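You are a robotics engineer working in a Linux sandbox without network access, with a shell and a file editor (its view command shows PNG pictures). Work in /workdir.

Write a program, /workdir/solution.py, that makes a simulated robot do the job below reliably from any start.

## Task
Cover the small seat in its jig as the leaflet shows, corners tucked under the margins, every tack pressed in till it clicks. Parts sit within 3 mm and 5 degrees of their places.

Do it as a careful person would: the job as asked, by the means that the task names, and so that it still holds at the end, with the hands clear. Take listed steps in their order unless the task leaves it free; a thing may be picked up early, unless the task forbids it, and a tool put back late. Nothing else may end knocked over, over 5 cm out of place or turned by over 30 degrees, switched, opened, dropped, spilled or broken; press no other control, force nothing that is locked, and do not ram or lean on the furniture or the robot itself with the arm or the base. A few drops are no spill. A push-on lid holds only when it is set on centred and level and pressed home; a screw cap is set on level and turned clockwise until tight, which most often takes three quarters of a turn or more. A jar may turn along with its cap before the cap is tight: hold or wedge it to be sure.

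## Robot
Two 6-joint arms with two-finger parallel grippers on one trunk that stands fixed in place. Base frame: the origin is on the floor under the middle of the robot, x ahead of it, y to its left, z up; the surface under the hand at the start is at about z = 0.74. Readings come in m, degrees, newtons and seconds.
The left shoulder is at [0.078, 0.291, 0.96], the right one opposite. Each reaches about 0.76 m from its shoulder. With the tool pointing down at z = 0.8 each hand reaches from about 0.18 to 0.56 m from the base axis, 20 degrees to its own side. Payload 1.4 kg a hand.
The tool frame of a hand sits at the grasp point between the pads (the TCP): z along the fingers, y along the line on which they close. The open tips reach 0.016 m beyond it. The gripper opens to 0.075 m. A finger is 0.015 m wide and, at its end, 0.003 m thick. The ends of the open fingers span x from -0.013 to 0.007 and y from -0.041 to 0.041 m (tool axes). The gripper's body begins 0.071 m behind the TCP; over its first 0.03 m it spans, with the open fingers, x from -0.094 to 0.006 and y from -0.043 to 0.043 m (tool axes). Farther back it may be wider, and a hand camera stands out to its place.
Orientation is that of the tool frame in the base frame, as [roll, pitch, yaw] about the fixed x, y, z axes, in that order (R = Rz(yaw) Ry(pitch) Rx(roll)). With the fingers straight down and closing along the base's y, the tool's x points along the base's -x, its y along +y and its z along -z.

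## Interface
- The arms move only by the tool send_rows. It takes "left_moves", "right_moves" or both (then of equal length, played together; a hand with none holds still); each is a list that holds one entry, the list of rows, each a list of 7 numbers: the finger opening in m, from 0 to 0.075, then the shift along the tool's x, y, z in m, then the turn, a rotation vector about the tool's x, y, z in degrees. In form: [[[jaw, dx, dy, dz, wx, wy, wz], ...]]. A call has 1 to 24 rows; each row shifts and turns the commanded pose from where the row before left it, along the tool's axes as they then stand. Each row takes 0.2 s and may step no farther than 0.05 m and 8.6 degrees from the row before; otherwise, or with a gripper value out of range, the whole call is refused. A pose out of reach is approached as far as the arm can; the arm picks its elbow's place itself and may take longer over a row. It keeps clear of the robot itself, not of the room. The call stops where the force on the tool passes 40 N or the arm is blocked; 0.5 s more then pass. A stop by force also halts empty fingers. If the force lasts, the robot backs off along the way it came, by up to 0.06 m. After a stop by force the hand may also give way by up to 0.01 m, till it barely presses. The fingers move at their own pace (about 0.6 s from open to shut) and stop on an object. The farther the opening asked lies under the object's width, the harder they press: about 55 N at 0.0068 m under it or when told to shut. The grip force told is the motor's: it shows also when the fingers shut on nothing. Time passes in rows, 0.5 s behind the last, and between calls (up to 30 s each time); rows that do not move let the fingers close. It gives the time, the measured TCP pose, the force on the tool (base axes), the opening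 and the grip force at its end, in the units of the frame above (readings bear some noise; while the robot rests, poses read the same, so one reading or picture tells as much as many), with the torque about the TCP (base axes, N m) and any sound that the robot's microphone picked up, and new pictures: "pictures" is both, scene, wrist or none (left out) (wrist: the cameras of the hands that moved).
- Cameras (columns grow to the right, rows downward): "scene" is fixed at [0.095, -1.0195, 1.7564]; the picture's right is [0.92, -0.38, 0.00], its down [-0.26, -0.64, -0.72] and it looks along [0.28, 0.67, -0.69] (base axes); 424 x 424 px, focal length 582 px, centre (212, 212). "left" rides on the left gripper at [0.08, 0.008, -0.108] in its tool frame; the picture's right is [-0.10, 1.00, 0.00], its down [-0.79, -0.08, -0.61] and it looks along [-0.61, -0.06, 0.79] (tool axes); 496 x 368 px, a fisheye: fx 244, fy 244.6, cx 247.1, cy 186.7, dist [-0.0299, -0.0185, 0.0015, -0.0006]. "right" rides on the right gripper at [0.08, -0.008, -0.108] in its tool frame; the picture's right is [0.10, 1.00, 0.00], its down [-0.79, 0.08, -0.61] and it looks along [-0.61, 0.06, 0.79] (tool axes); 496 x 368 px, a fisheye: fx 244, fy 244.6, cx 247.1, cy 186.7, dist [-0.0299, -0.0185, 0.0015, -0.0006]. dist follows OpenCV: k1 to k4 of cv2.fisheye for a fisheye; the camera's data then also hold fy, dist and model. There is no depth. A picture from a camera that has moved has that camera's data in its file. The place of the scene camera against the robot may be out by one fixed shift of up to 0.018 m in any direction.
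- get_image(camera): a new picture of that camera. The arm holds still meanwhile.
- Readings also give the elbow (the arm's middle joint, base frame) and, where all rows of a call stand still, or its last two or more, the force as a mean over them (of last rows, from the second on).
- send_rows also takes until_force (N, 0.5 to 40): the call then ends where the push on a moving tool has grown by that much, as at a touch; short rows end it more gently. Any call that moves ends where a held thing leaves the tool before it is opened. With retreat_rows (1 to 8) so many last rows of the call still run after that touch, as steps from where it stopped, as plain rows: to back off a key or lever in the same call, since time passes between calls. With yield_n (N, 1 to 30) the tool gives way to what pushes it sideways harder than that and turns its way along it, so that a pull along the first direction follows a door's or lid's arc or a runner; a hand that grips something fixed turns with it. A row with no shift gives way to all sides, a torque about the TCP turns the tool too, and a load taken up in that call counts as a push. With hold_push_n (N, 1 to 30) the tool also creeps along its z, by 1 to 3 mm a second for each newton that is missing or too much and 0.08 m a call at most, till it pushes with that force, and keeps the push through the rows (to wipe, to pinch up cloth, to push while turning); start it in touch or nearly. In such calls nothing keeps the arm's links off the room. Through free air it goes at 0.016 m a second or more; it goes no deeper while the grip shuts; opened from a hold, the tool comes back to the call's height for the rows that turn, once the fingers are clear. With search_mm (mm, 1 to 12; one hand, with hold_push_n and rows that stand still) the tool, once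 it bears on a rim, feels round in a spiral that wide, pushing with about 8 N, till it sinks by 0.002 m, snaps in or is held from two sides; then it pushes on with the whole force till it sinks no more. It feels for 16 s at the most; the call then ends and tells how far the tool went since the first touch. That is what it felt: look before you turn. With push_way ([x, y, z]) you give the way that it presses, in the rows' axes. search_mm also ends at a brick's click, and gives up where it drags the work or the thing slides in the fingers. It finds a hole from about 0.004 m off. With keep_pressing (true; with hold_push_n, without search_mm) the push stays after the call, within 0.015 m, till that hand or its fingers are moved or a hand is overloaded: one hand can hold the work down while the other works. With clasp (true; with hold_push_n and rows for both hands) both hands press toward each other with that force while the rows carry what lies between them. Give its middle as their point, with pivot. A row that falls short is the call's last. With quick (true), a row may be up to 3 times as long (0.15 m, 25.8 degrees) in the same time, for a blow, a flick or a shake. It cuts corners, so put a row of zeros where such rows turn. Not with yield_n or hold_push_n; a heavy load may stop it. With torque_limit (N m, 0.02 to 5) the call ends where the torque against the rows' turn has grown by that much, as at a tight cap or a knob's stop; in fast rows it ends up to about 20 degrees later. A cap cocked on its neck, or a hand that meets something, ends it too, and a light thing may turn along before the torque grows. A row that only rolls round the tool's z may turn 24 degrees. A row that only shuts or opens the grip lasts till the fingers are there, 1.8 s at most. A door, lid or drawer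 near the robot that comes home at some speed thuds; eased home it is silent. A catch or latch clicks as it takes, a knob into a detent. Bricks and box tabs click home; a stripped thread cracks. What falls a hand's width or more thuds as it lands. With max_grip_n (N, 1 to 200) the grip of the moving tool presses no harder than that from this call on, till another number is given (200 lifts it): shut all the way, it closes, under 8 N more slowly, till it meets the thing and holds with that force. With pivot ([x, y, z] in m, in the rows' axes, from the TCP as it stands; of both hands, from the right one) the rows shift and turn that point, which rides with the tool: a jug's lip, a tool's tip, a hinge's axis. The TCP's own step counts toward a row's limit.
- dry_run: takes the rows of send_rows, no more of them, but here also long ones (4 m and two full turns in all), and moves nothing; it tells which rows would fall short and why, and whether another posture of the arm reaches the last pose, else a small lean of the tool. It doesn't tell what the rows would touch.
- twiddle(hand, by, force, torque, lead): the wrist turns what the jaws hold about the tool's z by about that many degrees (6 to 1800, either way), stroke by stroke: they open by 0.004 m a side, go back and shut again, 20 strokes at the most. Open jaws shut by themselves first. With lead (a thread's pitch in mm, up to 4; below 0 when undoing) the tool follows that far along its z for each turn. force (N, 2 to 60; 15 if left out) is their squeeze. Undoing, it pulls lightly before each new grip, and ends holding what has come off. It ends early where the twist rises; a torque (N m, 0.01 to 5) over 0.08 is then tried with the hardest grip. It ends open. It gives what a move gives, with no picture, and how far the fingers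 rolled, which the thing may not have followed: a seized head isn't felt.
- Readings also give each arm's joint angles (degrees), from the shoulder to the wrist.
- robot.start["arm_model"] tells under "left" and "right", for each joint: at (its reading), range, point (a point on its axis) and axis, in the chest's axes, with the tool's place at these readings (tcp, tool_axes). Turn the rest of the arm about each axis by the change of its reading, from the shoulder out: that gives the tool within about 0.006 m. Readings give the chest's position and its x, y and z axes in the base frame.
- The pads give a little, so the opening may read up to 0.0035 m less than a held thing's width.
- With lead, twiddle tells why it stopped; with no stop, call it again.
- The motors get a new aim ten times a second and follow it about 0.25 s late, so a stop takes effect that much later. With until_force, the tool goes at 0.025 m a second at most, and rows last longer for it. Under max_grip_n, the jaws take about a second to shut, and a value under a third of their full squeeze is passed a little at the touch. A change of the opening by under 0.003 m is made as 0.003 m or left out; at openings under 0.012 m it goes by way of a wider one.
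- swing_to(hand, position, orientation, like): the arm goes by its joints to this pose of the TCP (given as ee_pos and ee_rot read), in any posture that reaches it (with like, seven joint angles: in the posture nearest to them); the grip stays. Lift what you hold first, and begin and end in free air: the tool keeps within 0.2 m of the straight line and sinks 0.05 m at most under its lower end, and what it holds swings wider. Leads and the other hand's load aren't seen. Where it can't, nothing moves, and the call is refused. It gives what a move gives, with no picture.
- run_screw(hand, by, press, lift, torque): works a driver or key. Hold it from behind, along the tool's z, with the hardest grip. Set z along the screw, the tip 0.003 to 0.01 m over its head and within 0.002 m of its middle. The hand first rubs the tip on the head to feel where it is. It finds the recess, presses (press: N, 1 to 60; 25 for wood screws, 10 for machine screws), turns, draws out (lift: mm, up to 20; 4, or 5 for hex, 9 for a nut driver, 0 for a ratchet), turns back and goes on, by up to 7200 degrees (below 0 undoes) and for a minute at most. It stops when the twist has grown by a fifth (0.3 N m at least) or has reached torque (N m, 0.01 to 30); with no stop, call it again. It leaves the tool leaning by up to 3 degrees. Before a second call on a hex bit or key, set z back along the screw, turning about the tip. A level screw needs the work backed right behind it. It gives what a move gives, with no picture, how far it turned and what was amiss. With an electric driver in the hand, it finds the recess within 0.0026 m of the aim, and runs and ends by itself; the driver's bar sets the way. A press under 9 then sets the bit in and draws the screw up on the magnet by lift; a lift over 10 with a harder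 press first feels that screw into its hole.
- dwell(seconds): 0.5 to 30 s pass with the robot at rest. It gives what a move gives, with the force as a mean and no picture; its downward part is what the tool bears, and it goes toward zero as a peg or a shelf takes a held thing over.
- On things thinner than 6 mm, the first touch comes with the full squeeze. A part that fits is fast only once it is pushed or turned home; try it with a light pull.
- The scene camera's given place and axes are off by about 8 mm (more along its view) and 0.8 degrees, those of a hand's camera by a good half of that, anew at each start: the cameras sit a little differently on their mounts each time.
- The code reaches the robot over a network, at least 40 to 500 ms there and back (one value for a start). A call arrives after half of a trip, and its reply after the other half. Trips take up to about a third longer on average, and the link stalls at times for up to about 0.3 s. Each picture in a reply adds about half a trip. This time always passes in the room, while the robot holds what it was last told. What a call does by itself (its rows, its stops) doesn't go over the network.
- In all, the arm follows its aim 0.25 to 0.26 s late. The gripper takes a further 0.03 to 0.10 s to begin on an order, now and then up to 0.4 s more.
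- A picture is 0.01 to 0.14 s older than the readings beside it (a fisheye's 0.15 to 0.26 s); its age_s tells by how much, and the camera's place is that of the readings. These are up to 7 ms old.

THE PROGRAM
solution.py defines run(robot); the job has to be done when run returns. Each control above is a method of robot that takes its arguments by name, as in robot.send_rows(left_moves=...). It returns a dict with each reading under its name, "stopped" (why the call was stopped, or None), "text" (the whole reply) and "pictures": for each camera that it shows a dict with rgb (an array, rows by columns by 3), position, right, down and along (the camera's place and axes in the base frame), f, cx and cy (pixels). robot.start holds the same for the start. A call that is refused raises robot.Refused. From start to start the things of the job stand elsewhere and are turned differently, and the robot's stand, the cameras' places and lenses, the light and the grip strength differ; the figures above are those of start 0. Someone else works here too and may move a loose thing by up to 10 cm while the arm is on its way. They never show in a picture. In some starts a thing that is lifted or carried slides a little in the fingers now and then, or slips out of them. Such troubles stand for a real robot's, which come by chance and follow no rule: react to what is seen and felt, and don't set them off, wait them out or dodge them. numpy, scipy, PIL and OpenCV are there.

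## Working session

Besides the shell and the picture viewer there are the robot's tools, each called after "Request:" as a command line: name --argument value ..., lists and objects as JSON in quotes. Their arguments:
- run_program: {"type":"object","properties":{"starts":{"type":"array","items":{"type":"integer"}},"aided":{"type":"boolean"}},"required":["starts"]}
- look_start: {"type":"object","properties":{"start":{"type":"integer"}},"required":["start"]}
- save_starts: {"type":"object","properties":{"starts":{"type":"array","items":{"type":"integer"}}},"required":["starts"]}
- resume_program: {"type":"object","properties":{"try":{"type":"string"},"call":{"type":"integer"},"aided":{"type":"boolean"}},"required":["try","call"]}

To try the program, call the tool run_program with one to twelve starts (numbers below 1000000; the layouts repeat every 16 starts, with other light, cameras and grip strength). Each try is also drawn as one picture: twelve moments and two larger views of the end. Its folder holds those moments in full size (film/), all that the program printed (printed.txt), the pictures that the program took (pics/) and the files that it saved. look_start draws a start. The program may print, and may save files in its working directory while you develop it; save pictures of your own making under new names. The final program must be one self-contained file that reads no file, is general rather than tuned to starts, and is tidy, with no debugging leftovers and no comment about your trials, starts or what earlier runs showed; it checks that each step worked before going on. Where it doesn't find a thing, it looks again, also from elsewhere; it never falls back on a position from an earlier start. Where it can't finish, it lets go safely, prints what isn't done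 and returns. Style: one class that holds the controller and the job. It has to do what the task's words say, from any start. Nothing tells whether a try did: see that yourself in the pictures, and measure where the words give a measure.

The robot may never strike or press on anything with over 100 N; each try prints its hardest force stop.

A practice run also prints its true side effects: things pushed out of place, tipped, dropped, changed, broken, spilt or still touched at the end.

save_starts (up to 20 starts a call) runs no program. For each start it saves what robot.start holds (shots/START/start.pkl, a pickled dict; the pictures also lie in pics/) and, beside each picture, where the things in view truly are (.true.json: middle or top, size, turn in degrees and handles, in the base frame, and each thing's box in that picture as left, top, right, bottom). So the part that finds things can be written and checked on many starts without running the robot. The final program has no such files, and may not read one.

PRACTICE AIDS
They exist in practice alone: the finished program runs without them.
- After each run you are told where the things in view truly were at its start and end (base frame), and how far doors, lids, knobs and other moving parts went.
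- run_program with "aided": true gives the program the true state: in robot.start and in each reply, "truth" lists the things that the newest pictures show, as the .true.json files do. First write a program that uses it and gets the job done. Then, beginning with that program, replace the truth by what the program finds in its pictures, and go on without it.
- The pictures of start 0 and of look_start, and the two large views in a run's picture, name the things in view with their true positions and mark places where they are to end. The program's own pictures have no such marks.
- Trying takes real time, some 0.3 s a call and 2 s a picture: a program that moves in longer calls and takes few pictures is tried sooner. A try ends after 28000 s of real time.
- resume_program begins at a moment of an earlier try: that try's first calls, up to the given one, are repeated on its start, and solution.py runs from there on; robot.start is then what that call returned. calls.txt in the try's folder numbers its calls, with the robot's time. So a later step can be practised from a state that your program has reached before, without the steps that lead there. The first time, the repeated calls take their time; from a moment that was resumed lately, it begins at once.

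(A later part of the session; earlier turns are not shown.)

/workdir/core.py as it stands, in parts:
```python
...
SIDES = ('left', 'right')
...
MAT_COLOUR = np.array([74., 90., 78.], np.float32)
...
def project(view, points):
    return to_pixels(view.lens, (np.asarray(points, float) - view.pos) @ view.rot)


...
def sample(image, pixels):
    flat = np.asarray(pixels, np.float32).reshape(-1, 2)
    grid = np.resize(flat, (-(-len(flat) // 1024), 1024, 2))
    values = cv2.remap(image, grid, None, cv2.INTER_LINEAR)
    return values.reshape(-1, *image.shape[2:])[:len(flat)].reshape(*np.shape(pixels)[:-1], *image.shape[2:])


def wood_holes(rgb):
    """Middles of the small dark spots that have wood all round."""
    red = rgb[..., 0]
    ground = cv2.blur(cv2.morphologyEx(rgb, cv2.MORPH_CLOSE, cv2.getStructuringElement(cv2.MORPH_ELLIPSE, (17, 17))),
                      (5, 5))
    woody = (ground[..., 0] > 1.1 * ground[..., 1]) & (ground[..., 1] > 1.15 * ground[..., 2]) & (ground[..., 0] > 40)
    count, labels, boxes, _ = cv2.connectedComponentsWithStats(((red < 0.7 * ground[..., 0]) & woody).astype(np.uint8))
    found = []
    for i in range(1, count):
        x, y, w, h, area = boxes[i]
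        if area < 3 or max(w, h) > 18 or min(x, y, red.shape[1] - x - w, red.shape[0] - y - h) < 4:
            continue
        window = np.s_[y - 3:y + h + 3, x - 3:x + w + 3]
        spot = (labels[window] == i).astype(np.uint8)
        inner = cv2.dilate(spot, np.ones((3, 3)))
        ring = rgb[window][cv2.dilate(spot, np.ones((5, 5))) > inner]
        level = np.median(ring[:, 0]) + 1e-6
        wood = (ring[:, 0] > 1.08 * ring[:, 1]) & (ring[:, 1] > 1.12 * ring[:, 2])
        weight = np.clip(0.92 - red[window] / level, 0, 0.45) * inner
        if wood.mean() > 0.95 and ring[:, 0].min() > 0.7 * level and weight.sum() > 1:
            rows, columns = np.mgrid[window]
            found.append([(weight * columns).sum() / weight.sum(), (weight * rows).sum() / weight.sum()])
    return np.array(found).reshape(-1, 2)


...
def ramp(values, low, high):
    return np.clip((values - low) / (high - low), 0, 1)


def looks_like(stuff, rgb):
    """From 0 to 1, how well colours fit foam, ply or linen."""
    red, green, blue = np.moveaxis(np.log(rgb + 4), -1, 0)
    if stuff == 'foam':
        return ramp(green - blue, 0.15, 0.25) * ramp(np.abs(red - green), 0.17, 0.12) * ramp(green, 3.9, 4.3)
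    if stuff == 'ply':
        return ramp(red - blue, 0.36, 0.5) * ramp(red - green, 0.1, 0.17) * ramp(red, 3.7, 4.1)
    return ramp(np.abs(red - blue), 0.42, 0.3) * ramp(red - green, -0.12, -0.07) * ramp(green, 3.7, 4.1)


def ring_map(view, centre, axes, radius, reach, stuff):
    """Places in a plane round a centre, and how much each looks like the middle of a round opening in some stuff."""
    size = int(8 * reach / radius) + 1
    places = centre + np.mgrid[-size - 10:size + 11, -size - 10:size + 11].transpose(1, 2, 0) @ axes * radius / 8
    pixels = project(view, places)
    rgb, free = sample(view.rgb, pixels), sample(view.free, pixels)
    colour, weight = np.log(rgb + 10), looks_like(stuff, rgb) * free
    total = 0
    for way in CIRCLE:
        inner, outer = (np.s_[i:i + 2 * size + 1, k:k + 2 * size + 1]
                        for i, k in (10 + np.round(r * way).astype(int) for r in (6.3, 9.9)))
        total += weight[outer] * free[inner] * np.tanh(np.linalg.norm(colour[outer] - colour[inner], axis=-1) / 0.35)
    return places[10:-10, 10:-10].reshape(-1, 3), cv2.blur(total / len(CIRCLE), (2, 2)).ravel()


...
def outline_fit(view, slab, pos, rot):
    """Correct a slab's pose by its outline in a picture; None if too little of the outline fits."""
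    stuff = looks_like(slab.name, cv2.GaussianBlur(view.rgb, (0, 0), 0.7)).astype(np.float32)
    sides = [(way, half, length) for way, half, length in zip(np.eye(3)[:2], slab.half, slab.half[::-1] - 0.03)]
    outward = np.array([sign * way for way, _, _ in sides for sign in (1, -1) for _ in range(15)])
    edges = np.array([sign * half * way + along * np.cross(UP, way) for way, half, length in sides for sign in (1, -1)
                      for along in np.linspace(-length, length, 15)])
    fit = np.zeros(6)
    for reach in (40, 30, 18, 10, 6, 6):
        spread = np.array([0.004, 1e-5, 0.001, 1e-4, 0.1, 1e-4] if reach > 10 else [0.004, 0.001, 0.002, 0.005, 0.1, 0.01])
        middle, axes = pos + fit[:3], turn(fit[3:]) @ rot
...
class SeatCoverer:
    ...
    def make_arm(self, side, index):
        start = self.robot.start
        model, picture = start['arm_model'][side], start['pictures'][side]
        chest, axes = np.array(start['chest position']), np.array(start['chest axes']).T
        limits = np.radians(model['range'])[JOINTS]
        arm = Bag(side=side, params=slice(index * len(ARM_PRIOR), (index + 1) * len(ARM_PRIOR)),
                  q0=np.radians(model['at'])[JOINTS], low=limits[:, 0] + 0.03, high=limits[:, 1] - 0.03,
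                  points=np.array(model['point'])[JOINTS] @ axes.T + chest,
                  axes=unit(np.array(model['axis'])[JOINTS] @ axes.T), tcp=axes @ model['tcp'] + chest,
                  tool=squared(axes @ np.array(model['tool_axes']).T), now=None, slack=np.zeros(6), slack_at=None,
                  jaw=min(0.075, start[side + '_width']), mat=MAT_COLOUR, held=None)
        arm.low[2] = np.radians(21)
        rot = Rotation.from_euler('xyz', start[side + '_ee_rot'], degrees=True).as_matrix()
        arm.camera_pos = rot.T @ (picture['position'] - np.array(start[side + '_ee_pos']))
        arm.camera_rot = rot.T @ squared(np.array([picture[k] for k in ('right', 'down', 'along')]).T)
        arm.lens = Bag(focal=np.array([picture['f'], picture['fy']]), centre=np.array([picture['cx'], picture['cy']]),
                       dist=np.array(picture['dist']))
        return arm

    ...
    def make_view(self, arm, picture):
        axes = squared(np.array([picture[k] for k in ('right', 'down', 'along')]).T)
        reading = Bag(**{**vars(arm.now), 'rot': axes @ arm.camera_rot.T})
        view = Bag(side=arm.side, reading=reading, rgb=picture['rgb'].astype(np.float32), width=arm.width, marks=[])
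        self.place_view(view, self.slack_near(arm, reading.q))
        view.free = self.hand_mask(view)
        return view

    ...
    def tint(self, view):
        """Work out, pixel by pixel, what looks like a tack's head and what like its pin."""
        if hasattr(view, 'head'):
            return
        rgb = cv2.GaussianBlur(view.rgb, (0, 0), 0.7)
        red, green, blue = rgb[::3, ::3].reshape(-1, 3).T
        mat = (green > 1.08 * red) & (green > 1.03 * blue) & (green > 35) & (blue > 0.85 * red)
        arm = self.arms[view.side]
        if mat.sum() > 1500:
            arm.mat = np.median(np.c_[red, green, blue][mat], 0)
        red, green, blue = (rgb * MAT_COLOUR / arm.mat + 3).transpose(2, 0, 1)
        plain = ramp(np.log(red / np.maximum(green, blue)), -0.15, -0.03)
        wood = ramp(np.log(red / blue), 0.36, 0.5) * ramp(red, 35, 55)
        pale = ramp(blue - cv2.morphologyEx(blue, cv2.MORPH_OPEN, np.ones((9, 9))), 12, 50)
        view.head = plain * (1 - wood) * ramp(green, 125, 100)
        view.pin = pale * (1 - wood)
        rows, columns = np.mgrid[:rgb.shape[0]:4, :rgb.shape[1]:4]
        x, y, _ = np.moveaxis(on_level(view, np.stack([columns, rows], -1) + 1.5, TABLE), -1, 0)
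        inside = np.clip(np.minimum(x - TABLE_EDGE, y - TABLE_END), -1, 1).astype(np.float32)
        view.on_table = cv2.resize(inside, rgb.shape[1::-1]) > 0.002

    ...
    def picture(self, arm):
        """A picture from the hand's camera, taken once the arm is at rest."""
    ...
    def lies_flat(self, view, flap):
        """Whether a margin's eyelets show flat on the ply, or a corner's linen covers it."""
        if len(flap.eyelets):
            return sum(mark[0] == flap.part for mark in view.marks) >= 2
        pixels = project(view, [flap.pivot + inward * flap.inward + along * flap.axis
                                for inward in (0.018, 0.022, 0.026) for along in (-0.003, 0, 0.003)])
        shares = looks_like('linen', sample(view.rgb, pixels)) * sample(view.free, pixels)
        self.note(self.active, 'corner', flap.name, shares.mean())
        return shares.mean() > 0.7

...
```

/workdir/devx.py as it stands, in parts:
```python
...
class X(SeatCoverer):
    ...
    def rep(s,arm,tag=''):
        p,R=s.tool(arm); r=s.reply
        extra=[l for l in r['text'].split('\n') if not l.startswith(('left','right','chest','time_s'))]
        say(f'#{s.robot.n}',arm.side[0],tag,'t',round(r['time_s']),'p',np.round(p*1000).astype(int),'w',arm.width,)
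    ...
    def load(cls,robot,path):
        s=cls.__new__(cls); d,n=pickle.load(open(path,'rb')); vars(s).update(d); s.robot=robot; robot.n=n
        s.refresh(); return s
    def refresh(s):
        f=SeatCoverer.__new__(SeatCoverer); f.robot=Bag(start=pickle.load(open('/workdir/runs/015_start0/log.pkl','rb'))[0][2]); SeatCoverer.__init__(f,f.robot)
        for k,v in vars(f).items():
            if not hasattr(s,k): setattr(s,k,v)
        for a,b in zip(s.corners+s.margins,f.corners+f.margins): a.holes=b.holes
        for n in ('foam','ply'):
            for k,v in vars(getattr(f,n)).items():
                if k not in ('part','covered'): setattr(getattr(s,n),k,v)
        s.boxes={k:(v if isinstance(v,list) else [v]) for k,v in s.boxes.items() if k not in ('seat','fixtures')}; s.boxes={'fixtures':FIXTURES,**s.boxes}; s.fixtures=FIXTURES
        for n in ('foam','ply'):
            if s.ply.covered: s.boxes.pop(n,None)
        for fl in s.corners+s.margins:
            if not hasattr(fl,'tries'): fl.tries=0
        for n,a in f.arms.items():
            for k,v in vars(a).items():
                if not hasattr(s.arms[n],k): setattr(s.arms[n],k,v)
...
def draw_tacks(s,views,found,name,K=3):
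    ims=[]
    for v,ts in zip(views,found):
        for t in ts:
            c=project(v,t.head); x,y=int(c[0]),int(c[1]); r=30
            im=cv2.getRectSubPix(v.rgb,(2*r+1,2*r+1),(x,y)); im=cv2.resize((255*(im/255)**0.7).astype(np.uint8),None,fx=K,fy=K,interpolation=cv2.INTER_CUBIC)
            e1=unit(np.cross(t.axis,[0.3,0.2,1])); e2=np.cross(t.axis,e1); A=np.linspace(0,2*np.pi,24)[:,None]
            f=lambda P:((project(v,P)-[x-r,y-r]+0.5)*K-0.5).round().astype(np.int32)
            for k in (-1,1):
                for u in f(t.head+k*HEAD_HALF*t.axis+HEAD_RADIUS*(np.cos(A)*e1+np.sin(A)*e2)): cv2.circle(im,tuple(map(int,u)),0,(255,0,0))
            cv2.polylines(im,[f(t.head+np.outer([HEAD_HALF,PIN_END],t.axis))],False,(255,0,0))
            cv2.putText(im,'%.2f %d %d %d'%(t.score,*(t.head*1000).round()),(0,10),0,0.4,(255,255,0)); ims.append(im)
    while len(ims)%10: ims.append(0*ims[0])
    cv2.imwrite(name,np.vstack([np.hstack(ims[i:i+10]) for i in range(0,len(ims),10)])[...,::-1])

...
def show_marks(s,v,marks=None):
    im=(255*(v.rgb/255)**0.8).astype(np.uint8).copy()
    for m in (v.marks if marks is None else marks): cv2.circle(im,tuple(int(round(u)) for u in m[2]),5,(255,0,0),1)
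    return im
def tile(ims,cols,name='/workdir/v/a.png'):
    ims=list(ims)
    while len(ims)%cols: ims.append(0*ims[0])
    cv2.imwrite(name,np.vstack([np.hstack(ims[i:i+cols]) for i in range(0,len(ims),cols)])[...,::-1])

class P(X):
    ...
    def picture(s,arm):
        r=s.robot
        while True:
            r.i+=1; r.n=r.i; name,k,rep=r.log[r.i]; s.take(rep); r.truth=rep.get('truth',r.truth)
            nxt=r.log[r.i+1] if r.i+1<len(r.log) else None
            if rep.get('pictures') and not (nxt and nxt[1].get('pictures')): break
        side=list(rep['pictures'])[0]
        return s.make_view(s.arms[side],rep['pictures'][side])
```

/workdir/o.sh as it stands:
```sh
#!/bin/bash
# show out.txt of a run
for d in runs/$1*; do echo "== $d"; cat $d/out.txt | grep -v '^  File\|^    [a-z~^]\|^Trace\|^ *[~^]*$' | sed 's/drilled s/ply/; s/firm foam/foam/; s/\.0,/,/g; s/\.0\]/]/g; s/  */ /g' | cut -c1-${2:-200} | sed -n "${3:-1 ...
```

```bash
cd /workdir && python - <<'EOF'
s=open('devx.py').read()
s=s.replace("return s.make_view(s.arms[side],rep['pictures'][side])","p=rep['pictures'][side]\n        return s.make_view(s.arms[side],{**p,'rgb':cv2.imread(p['file'])[...,::-1].copy()})")
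open('devx.py','w').write(s)
EOF
python t48.py; ls shots | wc -l
```

```text
start9 ply [203. 157. 102.] rb 0.67 rg 0.25 gb 0.42 | mat [ 90. 102.  84.] | norm rb 0.56 rg 0.19 gb 0.37 g 4.96 | lin rb 0.16 rg 0.05
start8 ply [144. 119.  81.] rb 0.56 rg 0.18 gb 0.37 | mat [59. 71. 61.] | norm rb 0.56 rg 0.18 gb 0.38 g 5.05 | lin rb 0.07 rg 0.00
start15 ply [149. 132.  90.] rb 0.49 rg 0.11 gb 0.38 | mat [57. 74. 65.] | norm rb 0.56 rg 0.18 gb 0.38 g 5.10 | lin rb 0.00 rg -0.06
start14 ply [145. 118.  81.] rb 0.56 rg 0.20 gb 0.36 | mat [60. 72. 63.] | norm rb 0.56 rg 0.19 gb 0.38 g 5.02 | lin rb 0.07 rg 0.02
start13 ply [143. 111.  72.] rb 0.66 rg 0.25 gb 0.41 | mat [55. 62. 52.] | norm rb 0.57 rg 0.18 gb 0.39 g 5.10 | lin rb 0.16 rg 0.06
start12 ply [166. 135.  88.] rb 0.61 rg 0.20 gb 0.41 | mat [62. 74. 61.] | norm rb 0.55 rg 0.18 gb 0.37 g 5.12 | lin rb 0.13 rg 0.02
start11 ply [160. 135.  91.] rb 0.54 rg 0.17 gb 0.38 | mat [69. 84. 72.] | norm rb 0.53 rg 0.16 gb 0.37 g 5.00 | lin rb 0.06 rg -0.00
start10 ply [144. 125.  90.] rb 0.46 rg 0.14 gb 0.32 | mat [63. 81. 74.] | norm rb 0.57 rg 0.20 gb 0.38 g 4.96 | lin rb -0.03 rg -0.05
start4 ply [144. 115.  74.] rb 0.65 rg 0.22 gb 0.43 | mat [61. 72. 59.] | norm rb 0.58 rg 0.20 gb 0.39 g 5.00 | lin rb 0.14 rg 0.03
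start2 ply [200. 152. 100.] rb 0.67 rg 0.27 gb 0.40 | mat [74. 90. 78.] | norm rb 0.67 rg 0.27 gb 0.40 g 5.05 | lin rb 0.18 rg 0.09
start1 ply [127. 104.  69.] rb 0.59 rg 0.19 gb 0.40 | mat [53. 66. 56.] | norm rb 0.60 rg 0.21 gb 0.38 g 4.98 | lin rb 0.09 rg 0.01
start7 ply [138. 114.  76.] rb 0.57 rg 0.19 gb 0.38 | mat [52. 64. 55.] | norm rb 0.57 rg 0.20 gb 0.37 g 5.10 | lin rb 0.07 rg -0.00
start6 ply [129. 107.  78.] rb 0.49 rg 0.18 gb 0.31 | mat [54. 68. 62.] | norm rb 0.58 rg 0.21 gb 0.38 g 4.99 | lin rb -0.00 rg -0.01
start5 ply [131. 110.  76.] rb 0.52 rg 0.17 gb 0.35 | mat [54. 68. 60.] | norm rb 0.57 rg 0.20 gb 0.37 g 5.01 | lin rb 0.02 rg -0.03
start3 ply [140. 111.  75.] rb 0.60 rg 0.23 gb 0.38 | mat [62. 73. 62.] | norm rb 0.56 rg 0.19 gb 0.37 g 4.95 | lin rb 0.11 rg 0.04
start0 ply [126. 100.  64.] rb 0.65 rg 0.23 gb 0.42 | mat [55. 65. 53.] | norm rb 0.59 rg 0.20 gb 0.38 g 4.96 | lin rb 0.14 rg 0.04
start32 ply [156. 121.  81.] rb 0.63 rg 0.25 gb 0.39 | mat [66. 76. 65.] | norm rb 0.57 rg 0.19 gb 0.38 g 4.99 | lin rb 0.13 rg 0.06
start26 ply [171. 137.  89.] rb 0.63 rg 0.22 gb 0.41 | mat [75. 87. 73.] | norm rb 0.56 rg 0.18 gb 0.38 g 4.98 | lin rb 0.14 rg 0.04
start21 ply [168. 140. 101.] rb 0.50 rg 0.18 gb 0.32 | mat [69. 83. 76.] | norm rb 0.54 rg 0.17 gb 0.37 g 5.05 | lin rb 0.04 rg 0.01
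start20 ply [190. 144.  97.] rb 0.65 rg 0.27 gb 0.38 | mat [ 93. 105.  91.] | norm rb 0.58 rg 0.19 gb 0.38 g 4.85 | lin rb 0.15 rg 0.08
start19 ply [173. 148. 105.] rb 0.48 rg 0.15 gb 0.33 | mat [72. 90. 82.] | norm rb 0.55 rg 0.18 gb 0.37 g 5.02 | lin rb -0.00 rg -0.03
start18 ply [133. 114.  75.] rb 0.55 rg 0.14 gb 0.40 | mat [58. 73. 62.] | norm rb 0.57 rg 0.18 gb 0.39 g 4.97 | lin rb 0.05 rg -0.03
start9 foam [231. 225. 179.] rb 0.25 rg 0.03 gb 0.22 | mat [70. 84. 70.] | norm rb 0.20 rg 0.01 gb 0.19 g 5.50 | lin rb 0.10 rg 0.02
start8 foam [215. 206. 155.] rb 0.32 rg 0.05 gb 0.28 | mat [63. 75. 65.] | norm rb 0.31 rg 0.03 gb 0.28 g 5.52 | lin rb 0.09 rg 0.02
start15 foam [215. 214. 164.] rb 0.26 rg 0.00 gb 0.26 | mat [59. 75. 65.] | norm rb 0.30 rg 0.04 gb 0.25 g 5.56 | lin rb 0.04 rg -0.02
start14 foam [212. 202. 152.] rb 0.32 rg 0.05 gb 0.27 | mat [61. 73. 63.] | norm rb 0.31 rg 0.03 gb 0.28 g 5.54 | lin rb 0.08 rg 0.02
start13 foam [241. 218. 157.] rb 0.42 rg 0.10 gb 0.32 | mat [76. 86. 71.] | norm rb 0.31 rg 0.03 gb 0.28 g 5.45 | lin rb 0.19 rg 0.07
start12 foam [240. 237. 179.] rb 0.29 rg 0.01 gb 0.28 | mat [60. 75. 65.] | norm rb 0.30 rg 0.04 gb 0.27 g 5.66 | lin rb 0.06 rg -0.01
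start11 foam [229. 222. 171.] rb 0.29 rg 0.03 gb 0.25 | mat [73. 88. 76.] | norm rb 0.27 rg 0.02 gb 0.25 g 5.45 | lin rb 0.07 rg 0.02
start10 foam [194. 191. 146.] rb 0.28 rg 0.01 gb 0.27 | mat [54. 68. 60.] | norm rb 0.32 rg 0.04 gb 0.28 g 5.55 | lin rb 0.04 rg -0.01
start4 foam [237. 227. 168.] rb 0.34 rg 0.04 gb 0.29 | mat [64. 76. 65.] | norm rb 0.29 rg 0.02 gb 0.27 g 5.60 | lin rb 0.11 rg 0.02
start2 foam [254. 237. 181.] rb 0.33 rg 0.07 gb 0.27 | mat [74. 90. 78.] | norm rb 0.33 rg 0.07 gb 0.27 g 5.49 | lin rb 0.18 rg 0.09
start1 foam [189. 181. 134.] rb 0.33 rg 0.05 gb 0.29 | mat [52. 64. 55.] | norm rb 0.33 rg 0.05 gb 0.28 g 5.56 | lin rb 0.10 rg 0.02
start7 foam [209. 201. 147.] rb 0.34 rg 0.04 gb 0.31 | mat [61. 74. 62.] | norm rb 0.31 rg 0.04 gb 0.28 g 5.51 | lin rb 0.10 rg 0.01
start6 foam [198. 191. 152.] rb 0.26 rg 0.04 gb 0.23 | mat [65. 79. 72.] | norm rb 0.32 rg 0.04 gb 0.28 g 5.40 | lin rb 0.03 rg 0.01
start5 foam [204. 195. 148.] rb 0.31 rg 0.04 gb 0.27 | mat [66. 80. 70.] | norm rb 0.33 rg 0.04 gb 0.28 g 5.41 | lin rb 0.07 rg 0.01
start3 foam [221. 211. 158.] rb 0.33 rg 0.05 gb 0.28 | mat [69. 83. 71.] | norm rb 0.30 rg 0.03 gb 0.27 g 5.45 | lin rb 0.10 rg 0.02
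start0 foam [214. 206. 157.] rb 0.30 rg 0.04 gb 0.26 | mat [66. 80. 70.] | norm rb 0.31 rg 0.04 gb 0.28 g 5.46 | lin rb 0.07 rg 0.01
start32 foam [194. 187. 143.] rb 0.30 rg 0.04 gb 0.26 | mat [52. 64. 56.] | norm rb 0.32 rg 0.04 gb 0.28 g 5.59 | lin rb 0.06 rg 0.01
start26 foam [225. 211. 158.] rb 0.35 rg 0.06 gb 0.28 | mat [62. 72. 62.] | norm rb 0.31 rg 0.03 gb 0.28 g 5.58 | lin rb 0.12 rg 0.04
start21 foam [221. 219. 175.] rb 0.23 rg 0.01 gb 0.22 | mat [66. 84. 77.] | norm rb 0.32 rg 0.05 gb 0.28 g 5.48 | lin rb 0.00 rg -0.02
start20 foam [239. 237. 190.] rb 0.22 rg 0.01 gb 0.21 | mat [67. 83. 75.] | norm rb 0.29 rg 0.03 gb 0.26 g 5.57 | lin rb 0.01 rg -0.01
start19 foam [255. 254. 203.] rb 0.22 rg 0.00 gb 0.22 | mat [74. 90. 80.] | norm rb 0.25 rg 0.00 gb 0.24 g 5.56 | lin rb 0.04 rg 0.00
start18 foam [211. 200. 148.] rb 0.34 rg 0.05 gb 0.29 | mat [61. 73. 62.] | norm rb 0.31 rg 0.04 gb 0.27 g 5.53 | lin rb 0.11 rg 0.02
16
```

Request:
save_starts --starts '[900,901,902,903,904,905,906,907,908,909,910,911,912,913,914,915,916,917,918,919]'

```text
shots/900: start.pkl, pics/000_scene.true.json, pics/000_right.true.json, pics/000_left.true.json
shots/901: start.pkl, pics/000_scene.true.json, pics/000_right.true.json, pics/000_left.true.json
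shots/902: start.pkl, pics/000_scene.true.json, pics/000_right.true.json, pics/000_left.true.json
shots/903: start.pkl, pics/000_scene.true.json, pics/000_right.true.json, pics/000_left.true.json
shots/904: start.pkl, pics/000_scene.true.json, pics/000_right.true.json, pics/000_left.true.json
shots/905: start.pkl, pics/000_scene.true.json, pics/000_right.true.json, pics/000_left.true.json
shots/906: start.pkl, pics/000_scene.true.json, pics/000_right.true.json, pics/000_left.true.json
shots/907: start.pkl, pics/000_scene.true.json, pics/000_right.true.json, pics/000_left.true.json
shots/908: start.pkl, pics/000_scene.true.json, pics/000_right.true.json, pics/000_left.true.json
shots/909: start.pkl, pics/000_scene.true.json, pics/000_right.true.json, pics/000_left.true.json
shots/910: start.pkl, pics/000_scene.true.json, pics/000_right.true.json, pics/000_left.true.json
shots/911: start.pkl, pics/000_scene.true.json, pics/000_right.true.json, pics/000_left.true.json
shots/912: start.pkl, pics/000_scene.true.json, pics/000_right.true.json, pics/000_left.true.json
shots/913: start.pkl, pics/000_scene.true.json, pics/000_right.true.json, pics/000_left.true.json
shots/914: start.pkl, pics/000_scene.true.json, pics/000_right.true.json, pics/000_left.true.json
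shots/915: start.pkl, pics/000_scene.true.json, pics/000_right.true.json, pics/000_left.true.json
shots/916: start.pkl, pics/000_scene.true.json, pics/000_right.true.json, pics/000_left.true.json
shots/917: start.pkl, pics/000_scene.true.json, pics/000_right.true.json, pics/000_left.true.json
shots/918: start.pkl, pics/000_scene.true.json, pics/000_right.true.json, pics/000_left.true.json
shots/919: start.pkl, pics/000_scene.true.json, pics/000_right.true.json, pics/000_left.true.json
```

Request:
save_starts --starts '[920,921,922,923,924,925,926,927,928,929,930,931,932,933,934,935,936,937,938,939]'

```text
shots/920: start.pkl, pics/000_scene.true.json, pics/000_right.true.json, pics/000_left.true.json
shots/921: start.pkl, pics/000_scene.true.json, pics/000_right.true.json, pics/000_left.true.json
shots/922: start.pkl, pics/000_scene.true.json, pics/000_right.true.json, pics/000_left.true.json
shots/923: start.pkl, pics/000_scene.true.json, pics/000_right.true.json, pics/000_left.true.json
shots/924: start.pkl, pics/000_scene.true.json, pics/000_right.true.json, pics/000_left.true.json
shots/925: start.pkl, pics/000_scene.true.json, pics/000_right.true.json, pics/000_left.true.json
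shots/926: start.pkl, pics/000_scene.true.json, pics/000_right.true.json, pics/000_left.true.json
shots/927: start.pkl, pics/000_scene.true.json, pics/000_right.true.json, pics/000_left.true.json
shots/928: start.pkl, pics/000_scene.true.json, pics/000_right.true.json, pics/000_left.true.json
shots/929: start.pkl, pics/000_scene.true.json, pics/000_right.true.json, pics/000_left.true.json
shots/930: start.pkl, pics/000_scene.true.json, pics/000_right.true.json, pics/000_left.true.json
shots/931: start.pkl, pics/000_scene.true.json, pics/000_right.true.json, pics/000_left.true.json
shots/932: start.pkl, pics/000_scene.true.json, pics/000_right.true.json, pics/000_left.true.json
shots/933: start.pkl, pics/000_scene.true.json, pics/000_right.true.json, pics/000_left.true.json
shots/934: start.pkl, pics/000_scene.true.json, pics/000_right.true.json, pics/000_left.true.json
shots/935: start.pkl, pics/000_scene.true.json, pics/000_right.true.json, pics/000_left.true.json
shots/936: start.pkl, pics/000_scene.true.json, pics/000_right.true.json, pics/000_left.true.json
shots/937: start.pkl, pics/000_scene.true.json, pics/000_right.true.json, pics/000_left.true.json
shots/938: start.pkl, pics/000_scene.true.json, pics/000_right.true.json, pics/000_left.true.json
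shots/939: start.pkl, pics/000_scene.true.json, pics/000_right.true.json, pics/000_left.true.json
```

Request:
save_starts --starts '[940,941,942,943,944,945,946,947,948,949,950,951,952,953,954,955,956,957,958,959]'

```text
shots/940: start.pkl, pics/000_scene.true.json, pics/000_right.true.json, pics/000_left.true.json
shots/941: start.pkl, pics/000_scene.true.json, pics/000_right.true.json, pics/000_left.true.json
shots/942: start.pkl, pics/000_scene.true.json, pics/000_right.true.json, pics/000_left.true.json
shots/943: start.pkl, pics/000_scene.true.json, pics/000_right.true.json, pics/000_left.true.json
shots/944: start.pkl, pics/000_scene.true.json, pics/000_right.true.json, pics/000_left.true.json
shots/945: start.pkl, pics/000_scene.true.json, pics/000_right.true.json, pics/000_left.true.json
shots/946: start.pkl, pics/000_scene.true.json, pics/000_right.true.json, pics/000_left.true.json
shots/947: start.pkl, pics/000_scene.true.json, pics/000_right.true.json, pics/000_left.true.json
shots/948: start.pkl, pics/000_scene.true.json, pics/000_right.true.json, pics/000_left.true.json
shots/949: start.pkl, pics/000_scene.true.json, pics/000_right.true.json, pics/000_left.true.json
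shots/950: start.pkl, pics/000_scene.true.json, pics/000_right.true.json, pics/000_left.true.json
shots/951: start.pkl, pics/000_scene.true.json, pics/000_right.true.json, pics/000_left.true.json
shots/952: start.pkl, pics/000_scene.true.json, pics/000_right.true.json, pics/000_left.true.json
shots/953: start.pkl, pics/000_scene.true.json, pics/000_right.true.json, pics/000_left.true.json
shots/954: start.pkl, pics/000_scene.true.json, pics/000_right.true.json, pics/000_left.true.json
shots/955: start.pkl, pics/000_scene.true.json, pics/000_right.true.json, pics/000_left.true.json
shots/956: start.pkl, pics/000_scene.true.json, pics/000_right.true.json, pics/000_left.true.json
shots/957: start.pkl, pics/000_scene.true.json, pics/000_right.true.json, pics/000_left.true.json
shots/958: start.pkl, pics/000_scene.true.json, pics/000_right.true.json, pics/000_left.true.json
shots/959: start.pkl, pics/000_scene.true.json, pics/000_right.true.json, pics/000_left.true.json
```

```bash
cd /workdir && cat > t49.py <<'EOF'
from devx import *
import glob
def mat_colour(rgb, guess):
    "mode near the guess"
    colours = rgb[::3, ::3].reshape(-1, 3) + 1
    hues = np.log(colours[:, ::2] / colours[:, 1:2])
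    for reach in (0.14, 0.09, 0.06, 0.06):
        near = (np.linalg.norm(hues - np.log(guess[::2] / guess[1]), axis=1) < reach) & (colours[:, 1] > 35)
        if near.sum() < 600: return None,near.sum()
        guess = np.median(colours[near], 0)
    return guess-1,near.sum()
R=[]; ims=[]
for d in sorted(glob.glob('shots/*')):
    st=pickle.load(open(d+'/start.pkl','rb'))
    for side in SIDES:
        rgb=cv2.GaussianBlur(st['pictures'][side]['rgb'].astype(np.float32),(0,0),1.)
        m,n=mat_colour(rgb,MAT_COLOUR)
        if m is None: print(d,side,'none',n); continue
        N=rgb*MAT_COLOUR/m; L=np.log(N+4).reshape(-1,3)
        rg=L[:,0]-L[:,1]; gb=L[:,1]-L[:,2]
        f=(L[:,1]>5.2)&(gb>0.1)&(rg<0.1); 
        R.append((*m,n,np.log(m[0]/m[1]),np.log(m[2]/m[1]),f.sum(),np.median(gb[f]) if f.sum()>1500 else np.nan,np.percentile(gb[f],10) if f.sum()>1500 else np.nan)); ims.append((d,side,st['pictures'][side]['rgb'],N))
R=np.array(R); print(len(R)); print(np.nanpercentile(R,[0,5,25,50,75,95,100],axis=0))
pick=[R[:,4].argmin(),R[:,4].argmax(),R[:,1].argmin(),R[:,1].argmax(),np.nanargmin(R[:,7]),np.argsort(R[:,7])[1]]
for i in pick: print(ims[i][:2],R[i])
tile([cv2.resize(x,None,fx=0.6,fy=0.6,interpolation=cv2.INTER_AREA) for k in (2,3) for x in [np.clip(ims[i][k],0,255).astype(np.uint8) for i in pick]],6)
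EOF
python t49.py
```

```text
152
[[   55.4311    65.3484    53.4959  1263.        -0.2735    -0.2345     0.         0.1404     0.1131]
 [   65.861     79.2672    67.5494  1420.05      -0.2455    -0.2164  2050.8        0.2081     0.1193]
 [   71.9453    87.2863    74.7229  1869.5       -0.2099    -0.1826  3275.75       0.2477     0.1619]
 [   79.6177    96.7723    83.2233  2162.        -0.1883    -0.1504  6693.         0.2696     0.2073]
 [   87.0402   104.643     90.4473  2458.25      -0.1547    -0.1283  9394.75       0.2806     0.2434]
 [  101.5503   120.4236   102.0673  2975.5       -0.1094    -0.089  11963.5        0.2866     0.2674]
 [  119.0812   140.7236   120.6808  3184.        -0.072     -0.0557 17940.         0.2902     0.2801]]
('shots/15', 'right') [  71.078    93.4364   81.5031 2893.       -0.2735   -0.1366 6787.        0.2527    0.1476]
('shots/909', 'left') [ 107.5615  115.5897   96.1093 1720.       -0.072    -0.1846 5933.        0.2205    0.1617]
('shots/924', 'right') [  55.4311   65.3484   53.4959 2618.       -0.1646   -0.2001 6617.        0.2754    0.259 ]
('shots/913', 'left') [ 113.6808  140.7236  120.6808 1999.       -0.2134   -0.1536    0.           nan       nan]
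('shots/904', 'right') [  99.0032  116.7969   99.7333 2114.       -0.1653   -0.1579 2189.        0.1404    0.1131]
('shots/901', 'right') [ 101.9031  122.8447   98.7127 2494.       -0.1869   -0.2187 3221.        0.1703    0.1458]
```

View /workdir/v/a.png

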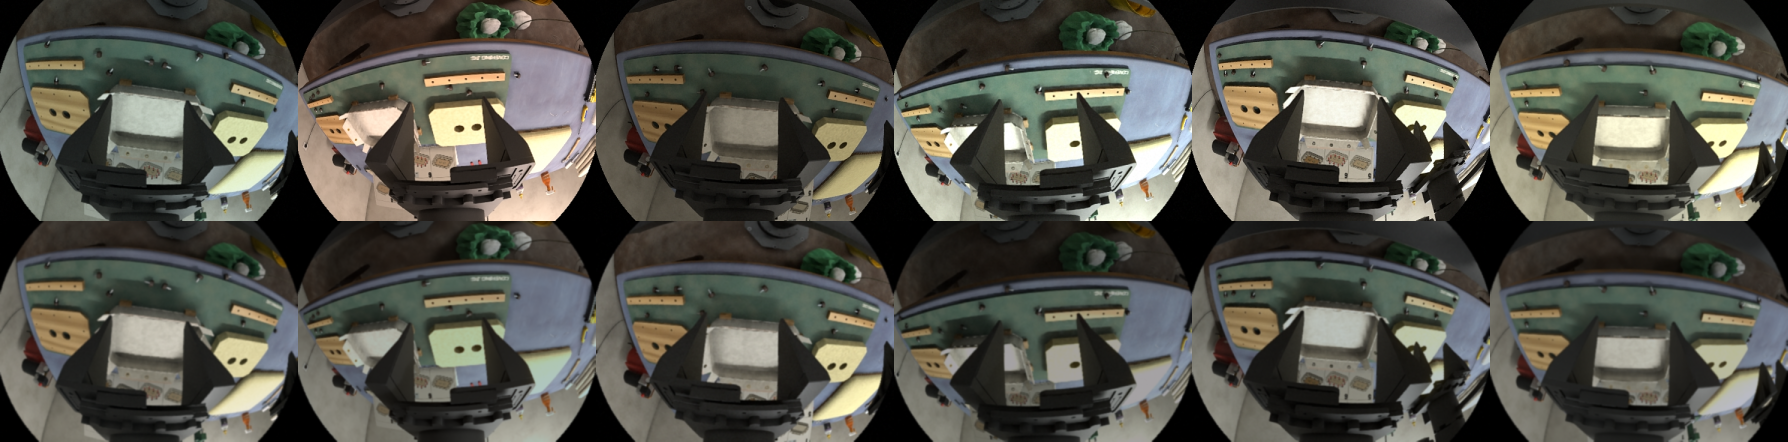

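```bash
cd /workdir && cat > t50.py <<'EOF'
exec(open('t49.py').read().split('R=[]')[0])
import json
out=[]
for d in sorted(glob.glob('shots/*')):
    st=pickle.load(open(d+'/start.pkl','rb'))
    for side in SIDES:
        p=st['pictures'][side]; rgb=cv2.GaussianBlur(p['rgb'].astype(np.float32),(0,0),1.)
        m,n=mat_colour(rgb,MAT_COLOUR)
        T=json.load(open(f'{d}/pics/000_{side}.true.json')); T=T['things'] if isinstance(T,dict) else T
        v=Bag(pos=np.array(p['position']),rot=np.array([p[k] for k in('right','down','along')]).T,lens=Bag(focal=np.array([p['f'],p['fy']]),centre=np.array([p['cx'],p['cy']]),dist=np.array(p['dist'])))
        o={}
        for nm,h in (('foam',0.015),('ply',0.004)):
            t=[t for t in T if nm in t['name']]
            if not t: continue
            g=np.mgrid[-0.06:0.061:0.01,-0.08:0.081:0.01].reshape(2,-1).T
            c=sample(rgb,project(v,np.array(t[0]['centre'])+np.c_[g,0*g[:,0]+h])); c=c[c[:,0]>0.85*np.percentile(c[:,0],90)]
            if c[:,0].mean()>100: o[nm]=np.median(c,0)
        out.append((d[6:],side,m,o,np.percentile(rgb.reshape(-1,3),99.7,axis=0)))
for nm in ('foam','ply'):
    rows=[]
    for d,side,m,o,top in out:
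        if nm in o:
            N=np.log(o[nm]*MAT_COLOUR/m+4); rows.append((N[1]-N[2] if nm=='foam' else N[0]-N[1],d,side[0],o[nm].round(),'mat',m.round(),'top',top.round(),'rg %.2f gb %.2f'%(N[0]-N[1],N[1]-N[2])))
    rows.sort(key=lambda r:r[0]); print(nm,len(rows))
    for r in rows[:14 if nm=='foam' else 6]+rows[-2:]: print(*r[1:])
EOF
python t50.py
python - <<'EOF'
import os,sys; sys.path.insert(0,'/workdir'); os.chdir('/workdir')
exec(open('t49.py').read().split('R=[]')[0])
F=sorted(glob.glob('runs/047_start9/pics/*left*.png'),key=lambda f:int(os.path.basename(f).split('_')[0]))
o=[]
for f in F[:45]:
    rgb=cv2.GaussianBlur(cv2.imread(f)[...,::-1].astype(np.float32),(0,0),1.); m,n=mat_colour(rgb,MAT_COLOUR)
    o.append((None if m is None else int(m[1]),int(np.percentile(rgb[...,1],99.7)),int(rgb[...,1].mean())))
print(o)
EOF
```

```text
foam 152
9 r [255. 255. 244.] mat [119. 132. 110.] top [255. 255. 255.] rg -0.09 gb -0.00
913 l [254. 254. 238.] mat [114. 141. 121.] top [255. 255. 255.] rg 0.02 gb 0.05
925 r [254. 254. 234.] mat [101. 123. 105.] top [255. 255. 255.] rg -0.00 gb 0.07
913 r [235. 230. 194.] mat [ 91. 105.  85.] top [239. 235. 224.] rg -0.04 gb 0.11
904 r [250. 254. 221.] mat [ 99. 117. 100.] top [251. 255. 240.] rg -0.05 gb 0.12
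901 r [255. 255. 198.] mat [102. 123.  99.] top [255. 255. 243.] rg -0.01 gb 0.17
2 r [254. 246. 198.] mat [102. 111.  92.] top [255. 252. 230.] rg -0.08 gb 0.17
925 l [252. 243. 196.] mat [101. 120. 102.] top [254. 250. 243.] rg 0.01 gb 0.18
9 l [233. 227. 182.] mat [ 91. 110.  93.] top [236. 231. 218.] rg 0.02 gb 0.19
928 r [242. 231. 181.] mat [ 93. 107.  89.] top [243. 238. 224.] rg -0.01 gb 0.20
906 r [243. 240. 199.] mat [80. 98. 86.] top [250. 248. 227.] rg 0.02 gb 0.20
909 r [229. 222. 181.] mat [80. 93. 81.] top [231. 229. 207.] rg -0.02 gb 0.21
943 r [208. 202. 151.] mat [76. 90. 73.] top [211. 213. 187.] rg -0.00 gb 0.22
909 l [254. 248. 191.] mat [108. 116.  96.] top [255. 255. 232.] rg -0.10 gb 0.22
1 l [194. 185. 137.] mat [65. 80. 69.] top [230. 222. 176.] rg 0.05 gb 0.29
908 l [203. 202. 161.] mat [76. 97. 90.] top [245. 245. 201.] rg 0.05 gb 0.29
ply 152
900 l [250. 237. 213.] mat [114. 132. 112.] top [255. 255. 228.] rg -0.00 gb 0.08
928 l [237. 225. 198.] mat [101. 118. 100.] top [255. 255. 244.] rg 0.01 gb 0.10
916 l [236. 216. 181.] mat [ 98. 111.  89.] top [255. 254. 222.] rg 0.02 gb 0.09
948 l [226. 207. 180.] mat [ 93. 105.  87.] top [254. 251. 208.] rg 0.02 gb 0.09
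932 l [212. 215. 194.] mat [ 86. 109.  94.] top [255. 255. 220.] rg 0.03 gb 0.09
4 l [226. 218. 195.] mat [ 88. 106.  91.] top [255. 255. 220.] rg 0.03 gb 0.10
934 r [137. 118.  83.] mat [66. 85. 76.] top [201. 206. 197.] rg 0.20 gb 0.37
924 r [116.  91.  58.] mat [55. 65. 53.] top [190. 179. 130.] rg 0.21 gb 0.38
[(110, 230, 100), (107, 225, 108), (87, 230, 117), (90, 224, 98), (88, 206, 90), (104, 236, 98), (68, 213, 112), (90, 231, 91), (97, 229, 98), (86, 237, 112), (56, 209, 106), (None, 232, 131), (None, 240, 135), (None, 224, 121), (None, 233, 123), (85, 215, 107), (128, 233, 109), (125, 233, 93), (112, 230, 94), (118, 231, 100), (117, 205, 72), (108, 203, 68), (111, 229, 84), (123, 253, 103), (140, 243, 129), (131, 233, 118), (128, 227, 115), (112, 244, 103), (101, 225, 93), (114, 226, 83), (113, 226, 91), (None, 203, 101), (114, 206, 100), (133, 238, 117), (109, 234, 91), (118, 198, 85), (120, 229, 117), (117, 222, 104), (111, 210, 97), (100, 210, 80), (99, 222, 96), (97, 215, 95), (106, 212, 78), (113, 223, 91), (None, 234, 116)]
```

```bash
cd /workdir && python - <<'EOF'
s=open('core.py').read()
def rep(a,b,n=1):
    global s
    assert s.count(a)==n,(s.count(a),a); s=s.replace(a,b)
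rep('''def wood_holes(rgb):''','''def mat_colour(rgb, last):
    """The mat's colour in a picture; the last one known if too little of the mat shows."""
    colours = cv2.GaussianBlur(rgb, (0, 0), 1)[::3, ::3].reshape(-1, 3) + 0.1
    hues, colour = np.log(colours[:, ::2] / colours[:, 1:2]), last
    for reach in (0.14, 0.09, 0.07, 0.07):
        near = (np.linalg.norm(hues - np.log(colour[::2] / colour[1]), axis=1) < reach) & (colours[:, 1] > 35)
        if near.sum() < 1000:
            return last
        colour = np.median(colours[near], 0)
    return colour


def balanced(rgb, mat):
    """A picture with the camera's cast and brightness taken out, and the red of overexposed wood made up."""
    blown = ramp(rgb[..., 0] / np.percentile(rgb[..., 0], 99.5), 0.9, 0.95)
    red, green, blue = np.moveaxis(rgb * MAT_COLOUR / mat, -1, 0)
    red = red + blown * ramp(green / (blue + 1), 1.37, 1.43) * np.maximum(1.2 * green - red, 0)
    return np.dstack([red, green, blue]).astype(np.float32)


def wood_holes(rgb):''')
rep('''def looks_like(stuff, rgb):
    """From 0 to 1, how well colours fit foam, ply or linen."""
    red, green, blue = np.moveaxis(np.log(rgb + 4), -1, 0)
    if stuff == 'foam':
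        return ramp(green - blue, 0.15, 0.25) * ramp(np.abs(red - green), 0.17, 0.12) * ramp(green, 3.9, 4.3)
''','''def looks_like(stuff, view, rgb):
    """From 0 to 1, how well colours of a picture fit foam, ply or linen. Overexposed foam loses its yellow."""
    red, green, blue = np.moveaxis(np.log(rgb + 4), -1, 0)
    if stuff == 'foam':
        yellow = np.maximum(ramp(green - blue, 0.11, 0.19), ramp(rgb[..., 1] / view.brightest, 0.92, 0.96))
        return yellow * ramp(np.abs(red - green), 0.17, 0.12) * ramp(green, 3.9, 4.3)
''')
rep("ramp(red - green, 0.1, 0.17) * ramp(red, 3.7, 4.1)","ramp(red - green, 0.08, 0.14) * ramp(red, 3.7, 4.1)")
rep("ramp(red - green, -0.12, -0.07)","ramp(red - green, -0.15, -0.1)")
rep("looks_like(stuff, rgb) * free","looks_like(stuff, view, rgb) * free")
rep("looks_like(slab.name, cv2","looks_like(slab.name, view, cv2")
rep("looks_like('linen', sample","looks_like('linen', view, sample")
rep('''        view = Bag(side=arm.side, reading=reading, rgb=picture['rgb'].astype(np.float32), width=arm.width, marks=[])
''','''        rgb = picture['rgb'].astype(np.float32)
        arm.mat = mat_colour(rgb, arm.mat)
        view = Bag(side=arm.side, reading=reading, rgb=balanced(rgb, arm.mat), width=arm.width, marks=[])
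        view.brightest = np.percentile(view.rgb[..., 1], 99.5)
''')
rep("mat=MAT_COLOUR, held=None)","held=None,\n                  mat=mat_colour(picture['rgb'].astype(np.float32), MAT_COLOUR))")
a=s.index("        red, green, blue = rgb[::3, ::3].reshape(-1, 3).T"); b=s.index("        plain = ramp(np.log(red")
s=s[:a]+"        red, green, blue = (rgb + 3).transpose(2, 0, 1)\n"+s[b:]
open('core.py','w').write(s)
s=open('devx.py').read()
s=s.replace("im=(255*(v.rgb/255)**0.8)","im=(255*(v.rgb/255).clip(0,1)**0.8)").replace("(255*(im/255)**0.7)","(255*(im/255).clip(0,1)**0.7)")
s=s.replace("    s=cls.__new__(cls); d,n","    s=cls.__new__(cls); d,n")
s=s.replace("f.robot=Bag(start=pickle.load(open('/workdir/runs/015_start0/log.pkl','rb'))[0][2])","f.robot=Bag(start=pickle.load(open('/workdir/shots/0/start.pkl','rb')))")
open('devx.py','w').write(s)
EOF
grep -n "015_start0" *.py | head; ./o.sh 047_start9 150 | tail -62
```

```text
t15.py:4:for run in ['015_start0','015_start1','015_start4','014_start4','013_start0','013_start1','013_start4','008_start14']:
t46.py:3:st=pickle.load(open('/workdir/runs/015_start0/log.pkl','rb'))[0][2]
#423 l press 2 left 33 0 t 991 p [65 66 83] w 0.0257
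#425 l standing 2 0.95 t 996 p [ 72 63 100] w 0.0
 !431 snap None ['stops so far: 1, the hardest at 40 N']
#431 l jab 0.009000000000000001 t 1009 p [ 70 63 104] w 0.0
#433 l standing 2 0.66 t 1011 p [ 71 65 100] w 0.0
#435 l inspect 1.23 55 | mid [-184 327 8] 90 err [ 1. 1.3 -0. ] 91 | t 1016 p [-159 315 59] w 0.0597
#438 l again head 1.08 [ 0.2 -0.4 0. ] | mid [-184 327 8] 90 err [ 0.9 1.2 -0. ] 91 | t 1027 p [-193 317 45] w 0.0265
#454 l tried 9.7 | mid [-28 101 48] 4 err [-0.3 -0.2 0.3] 5 | t 1069 p [-37 105 63] w 0.0148
#456 l press 8 left 5 0 t 1071 p [-39 105 83] w 0.0257
#459 l standing 8 1.08 t 1079 p [-32 102 99] w 0.0
 !462 snap None ['stops so far: 1, the hardest at 40 N']
#462 l jab 0.009000000000000001 t 1085 p [-28 100 111] w 0.0
#464 l standing 8 0.96 t 1087 p [-30 102 88] w 0.0
a tack isn't where it was; going on
#470 l inspect 1.0 -2 | mid [-98 399 8] 90 err [ 1.5 -0.2 -0. ] 91 | t 1099 p [-76 405 46] w 0.0601
#470 l shift head -2 0 4.0 left t 1099 p [-76 405 46] w 0.0601
#473 l again head 1.19 [ 0.1 -0.3 0. ] | mid [-98 399 8] 90 err [ 1.7 -0.1 -0. ] 91 | t 1106 p [-106 398 45] w 0.0273
#485 l inspect 1.03 51 | mid [-156 99 8] 90 err [-0.2 0.3 -0. ] 91 | t 1136 p [-168 64 61] w 0.0601
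#487 l again head 1.05 [0.2 0.5 0. ] | mid [-156 100 8] 90 err [ 0. 0.8 -0. ] 91 | t 1141 p [-165 86 48] w 0.0269
#505 l tried 10.5 | mid [78 1 47] 4 err [ 0.7 -0.4 -0.5] 5 | t 1187 p [69 6 62] w 0.0148
#507 l press 1 left 38 0 t 1189 p [69 4 83] w 0.0257
#509 l standing 1 0.8 t 1194 p [ 74 1 106] w 0.0
 !512 snap stopped in row 2 (left hand): the force on the tool passed its limit at 40 N (the readings are from ['stops so far: 2, the hardest at 40 N'
#512 l jab 0.009000000000000001 t 1199 p [71 4 88] w 0.0
#516 l standing 1 0.57 t 1203 p [ 75 2 102] w 0.0
a tack isn't where it was; going on
#523 r inspect 1.07 0 | mid [-220 -246 -1] 180 err [ 4. -2.3 3. ] 91 | t 1219 p [-191 -226 46] w 0.0601
#525 r inspect 1.12 -129 | mid [-225 -245 -4] 90 err [-1. -1.3 0. ] 91 | t 1224 p [-216 -217 40] w 0.0601
#525 r shift pin 51 30 2.2 right t 1224 p [-216 -217 40] w 0.0601
#527 r again pin 1.48 [1. 1.6 0. ] | mid [-224 -244 -4] 90 err [-0.2 0.5 0. ] 91 | t 1230 p [-236 -258 32] w 0.0148
#539 r inspect 1.07 -45 | mid [-156 -96 8] 90 err [ 0.4 0.3 -0. ] 91 | t 1256 p [-166 -60 58] w 0.0593
#541 r again head 0.96 [-0. -0.6 0. ] | mid [-156 -96 8] 90 err [ 0.5 -0.2 -0. ] 91 | t 1261 p [-164 -85 44] w 0.0265
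#554 r tried 9.8 | mid [-73 -60 48] 4 err [ 0.6 -0.3 0.2] 3 | t 1295 p [-82 -65 64] w 0.0144
#556 r press 3 right 5 0 t 1297 p [-83 -66 87] w 0.0257
#558 r standing 3 1.2 t 1304 p [-75 -61 98] w 0.0
 !560 snap None ['stops so far: 2, the hardest at 40 N']
#560 r jab 0.009000000000000001 t 1307 p [-78 -62 90] w 0.0
#562 r standing 3 1.08 t 1309 p [-74 -59 97] w 0.0
a tack isn't where it was; going on
a tack isn't where it was; going on
the left arm was stopped on its way; going on
#617 l inspect 1.14 35 | mid [-191 398 8] 90 err [-0. 0.1 -0. ] 91 | t 1423 p [-184 368 54] w 0.0601
#617 l shift head 35 -15 3.5 left t 1423 p [-184 368 54] w 0.0601
#620 l again head 1.43 [0.3 0.8 0. ] | mid [-191 399 8] 90 err [ 0.2 0.9 -0. ] 91 | t 1433 p [-197 396 45] w 0.0222
#633 l inspect 1.13 50 | mid [-153 121 8] 90 err [-0.3 0.1 -0. ] 91 | t 1464 p [-171 93 57] w 0.0601
#635 l again head 1.04 [-0. 0.4 0. ] | mid [-153 121 8] 90 err [-0.3 0.5 -0. ] 91 | t 1470 p [-163 109 44] w 0.0269
#650 l tried 7.8 | mid [-72 58 50] 4 err [ 0.7 -0.8 0.3] 5 | t 1507 p [-81 64 65] w 0.0148
#652 l press 5 left 5 0 t 1510 p [-83 65 85] w 0.0257
#655 l standing 5 1.1 t 1518 p [-76 60 101] w 0.0
 !659 snap None ['stops so far: 2, the hardest at 40 N']
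#659 l jab 0.009000000000000001 t 1526 p [-75 59 97] w 0.0
#661 l standing 5 0.97 t 1528 p [-73 59 100] w 0.0
a tack isn't where it was; going on
a tack isn't where it was; going on
a tack isn't where it was; going on
a tack isn't where it was; going on
a tack isn't where it was; going on
a tack isn't where it was; going on
a tack isn't where it was; going on
Not done: only 9 of the 10 tacks have clicked.
['home', 'home', 'home', 'home', 'empty', 'home', 'home', 'home', 'home', 'home'] cpu 30 t 1777.9
CHECKPOINT end 785
```

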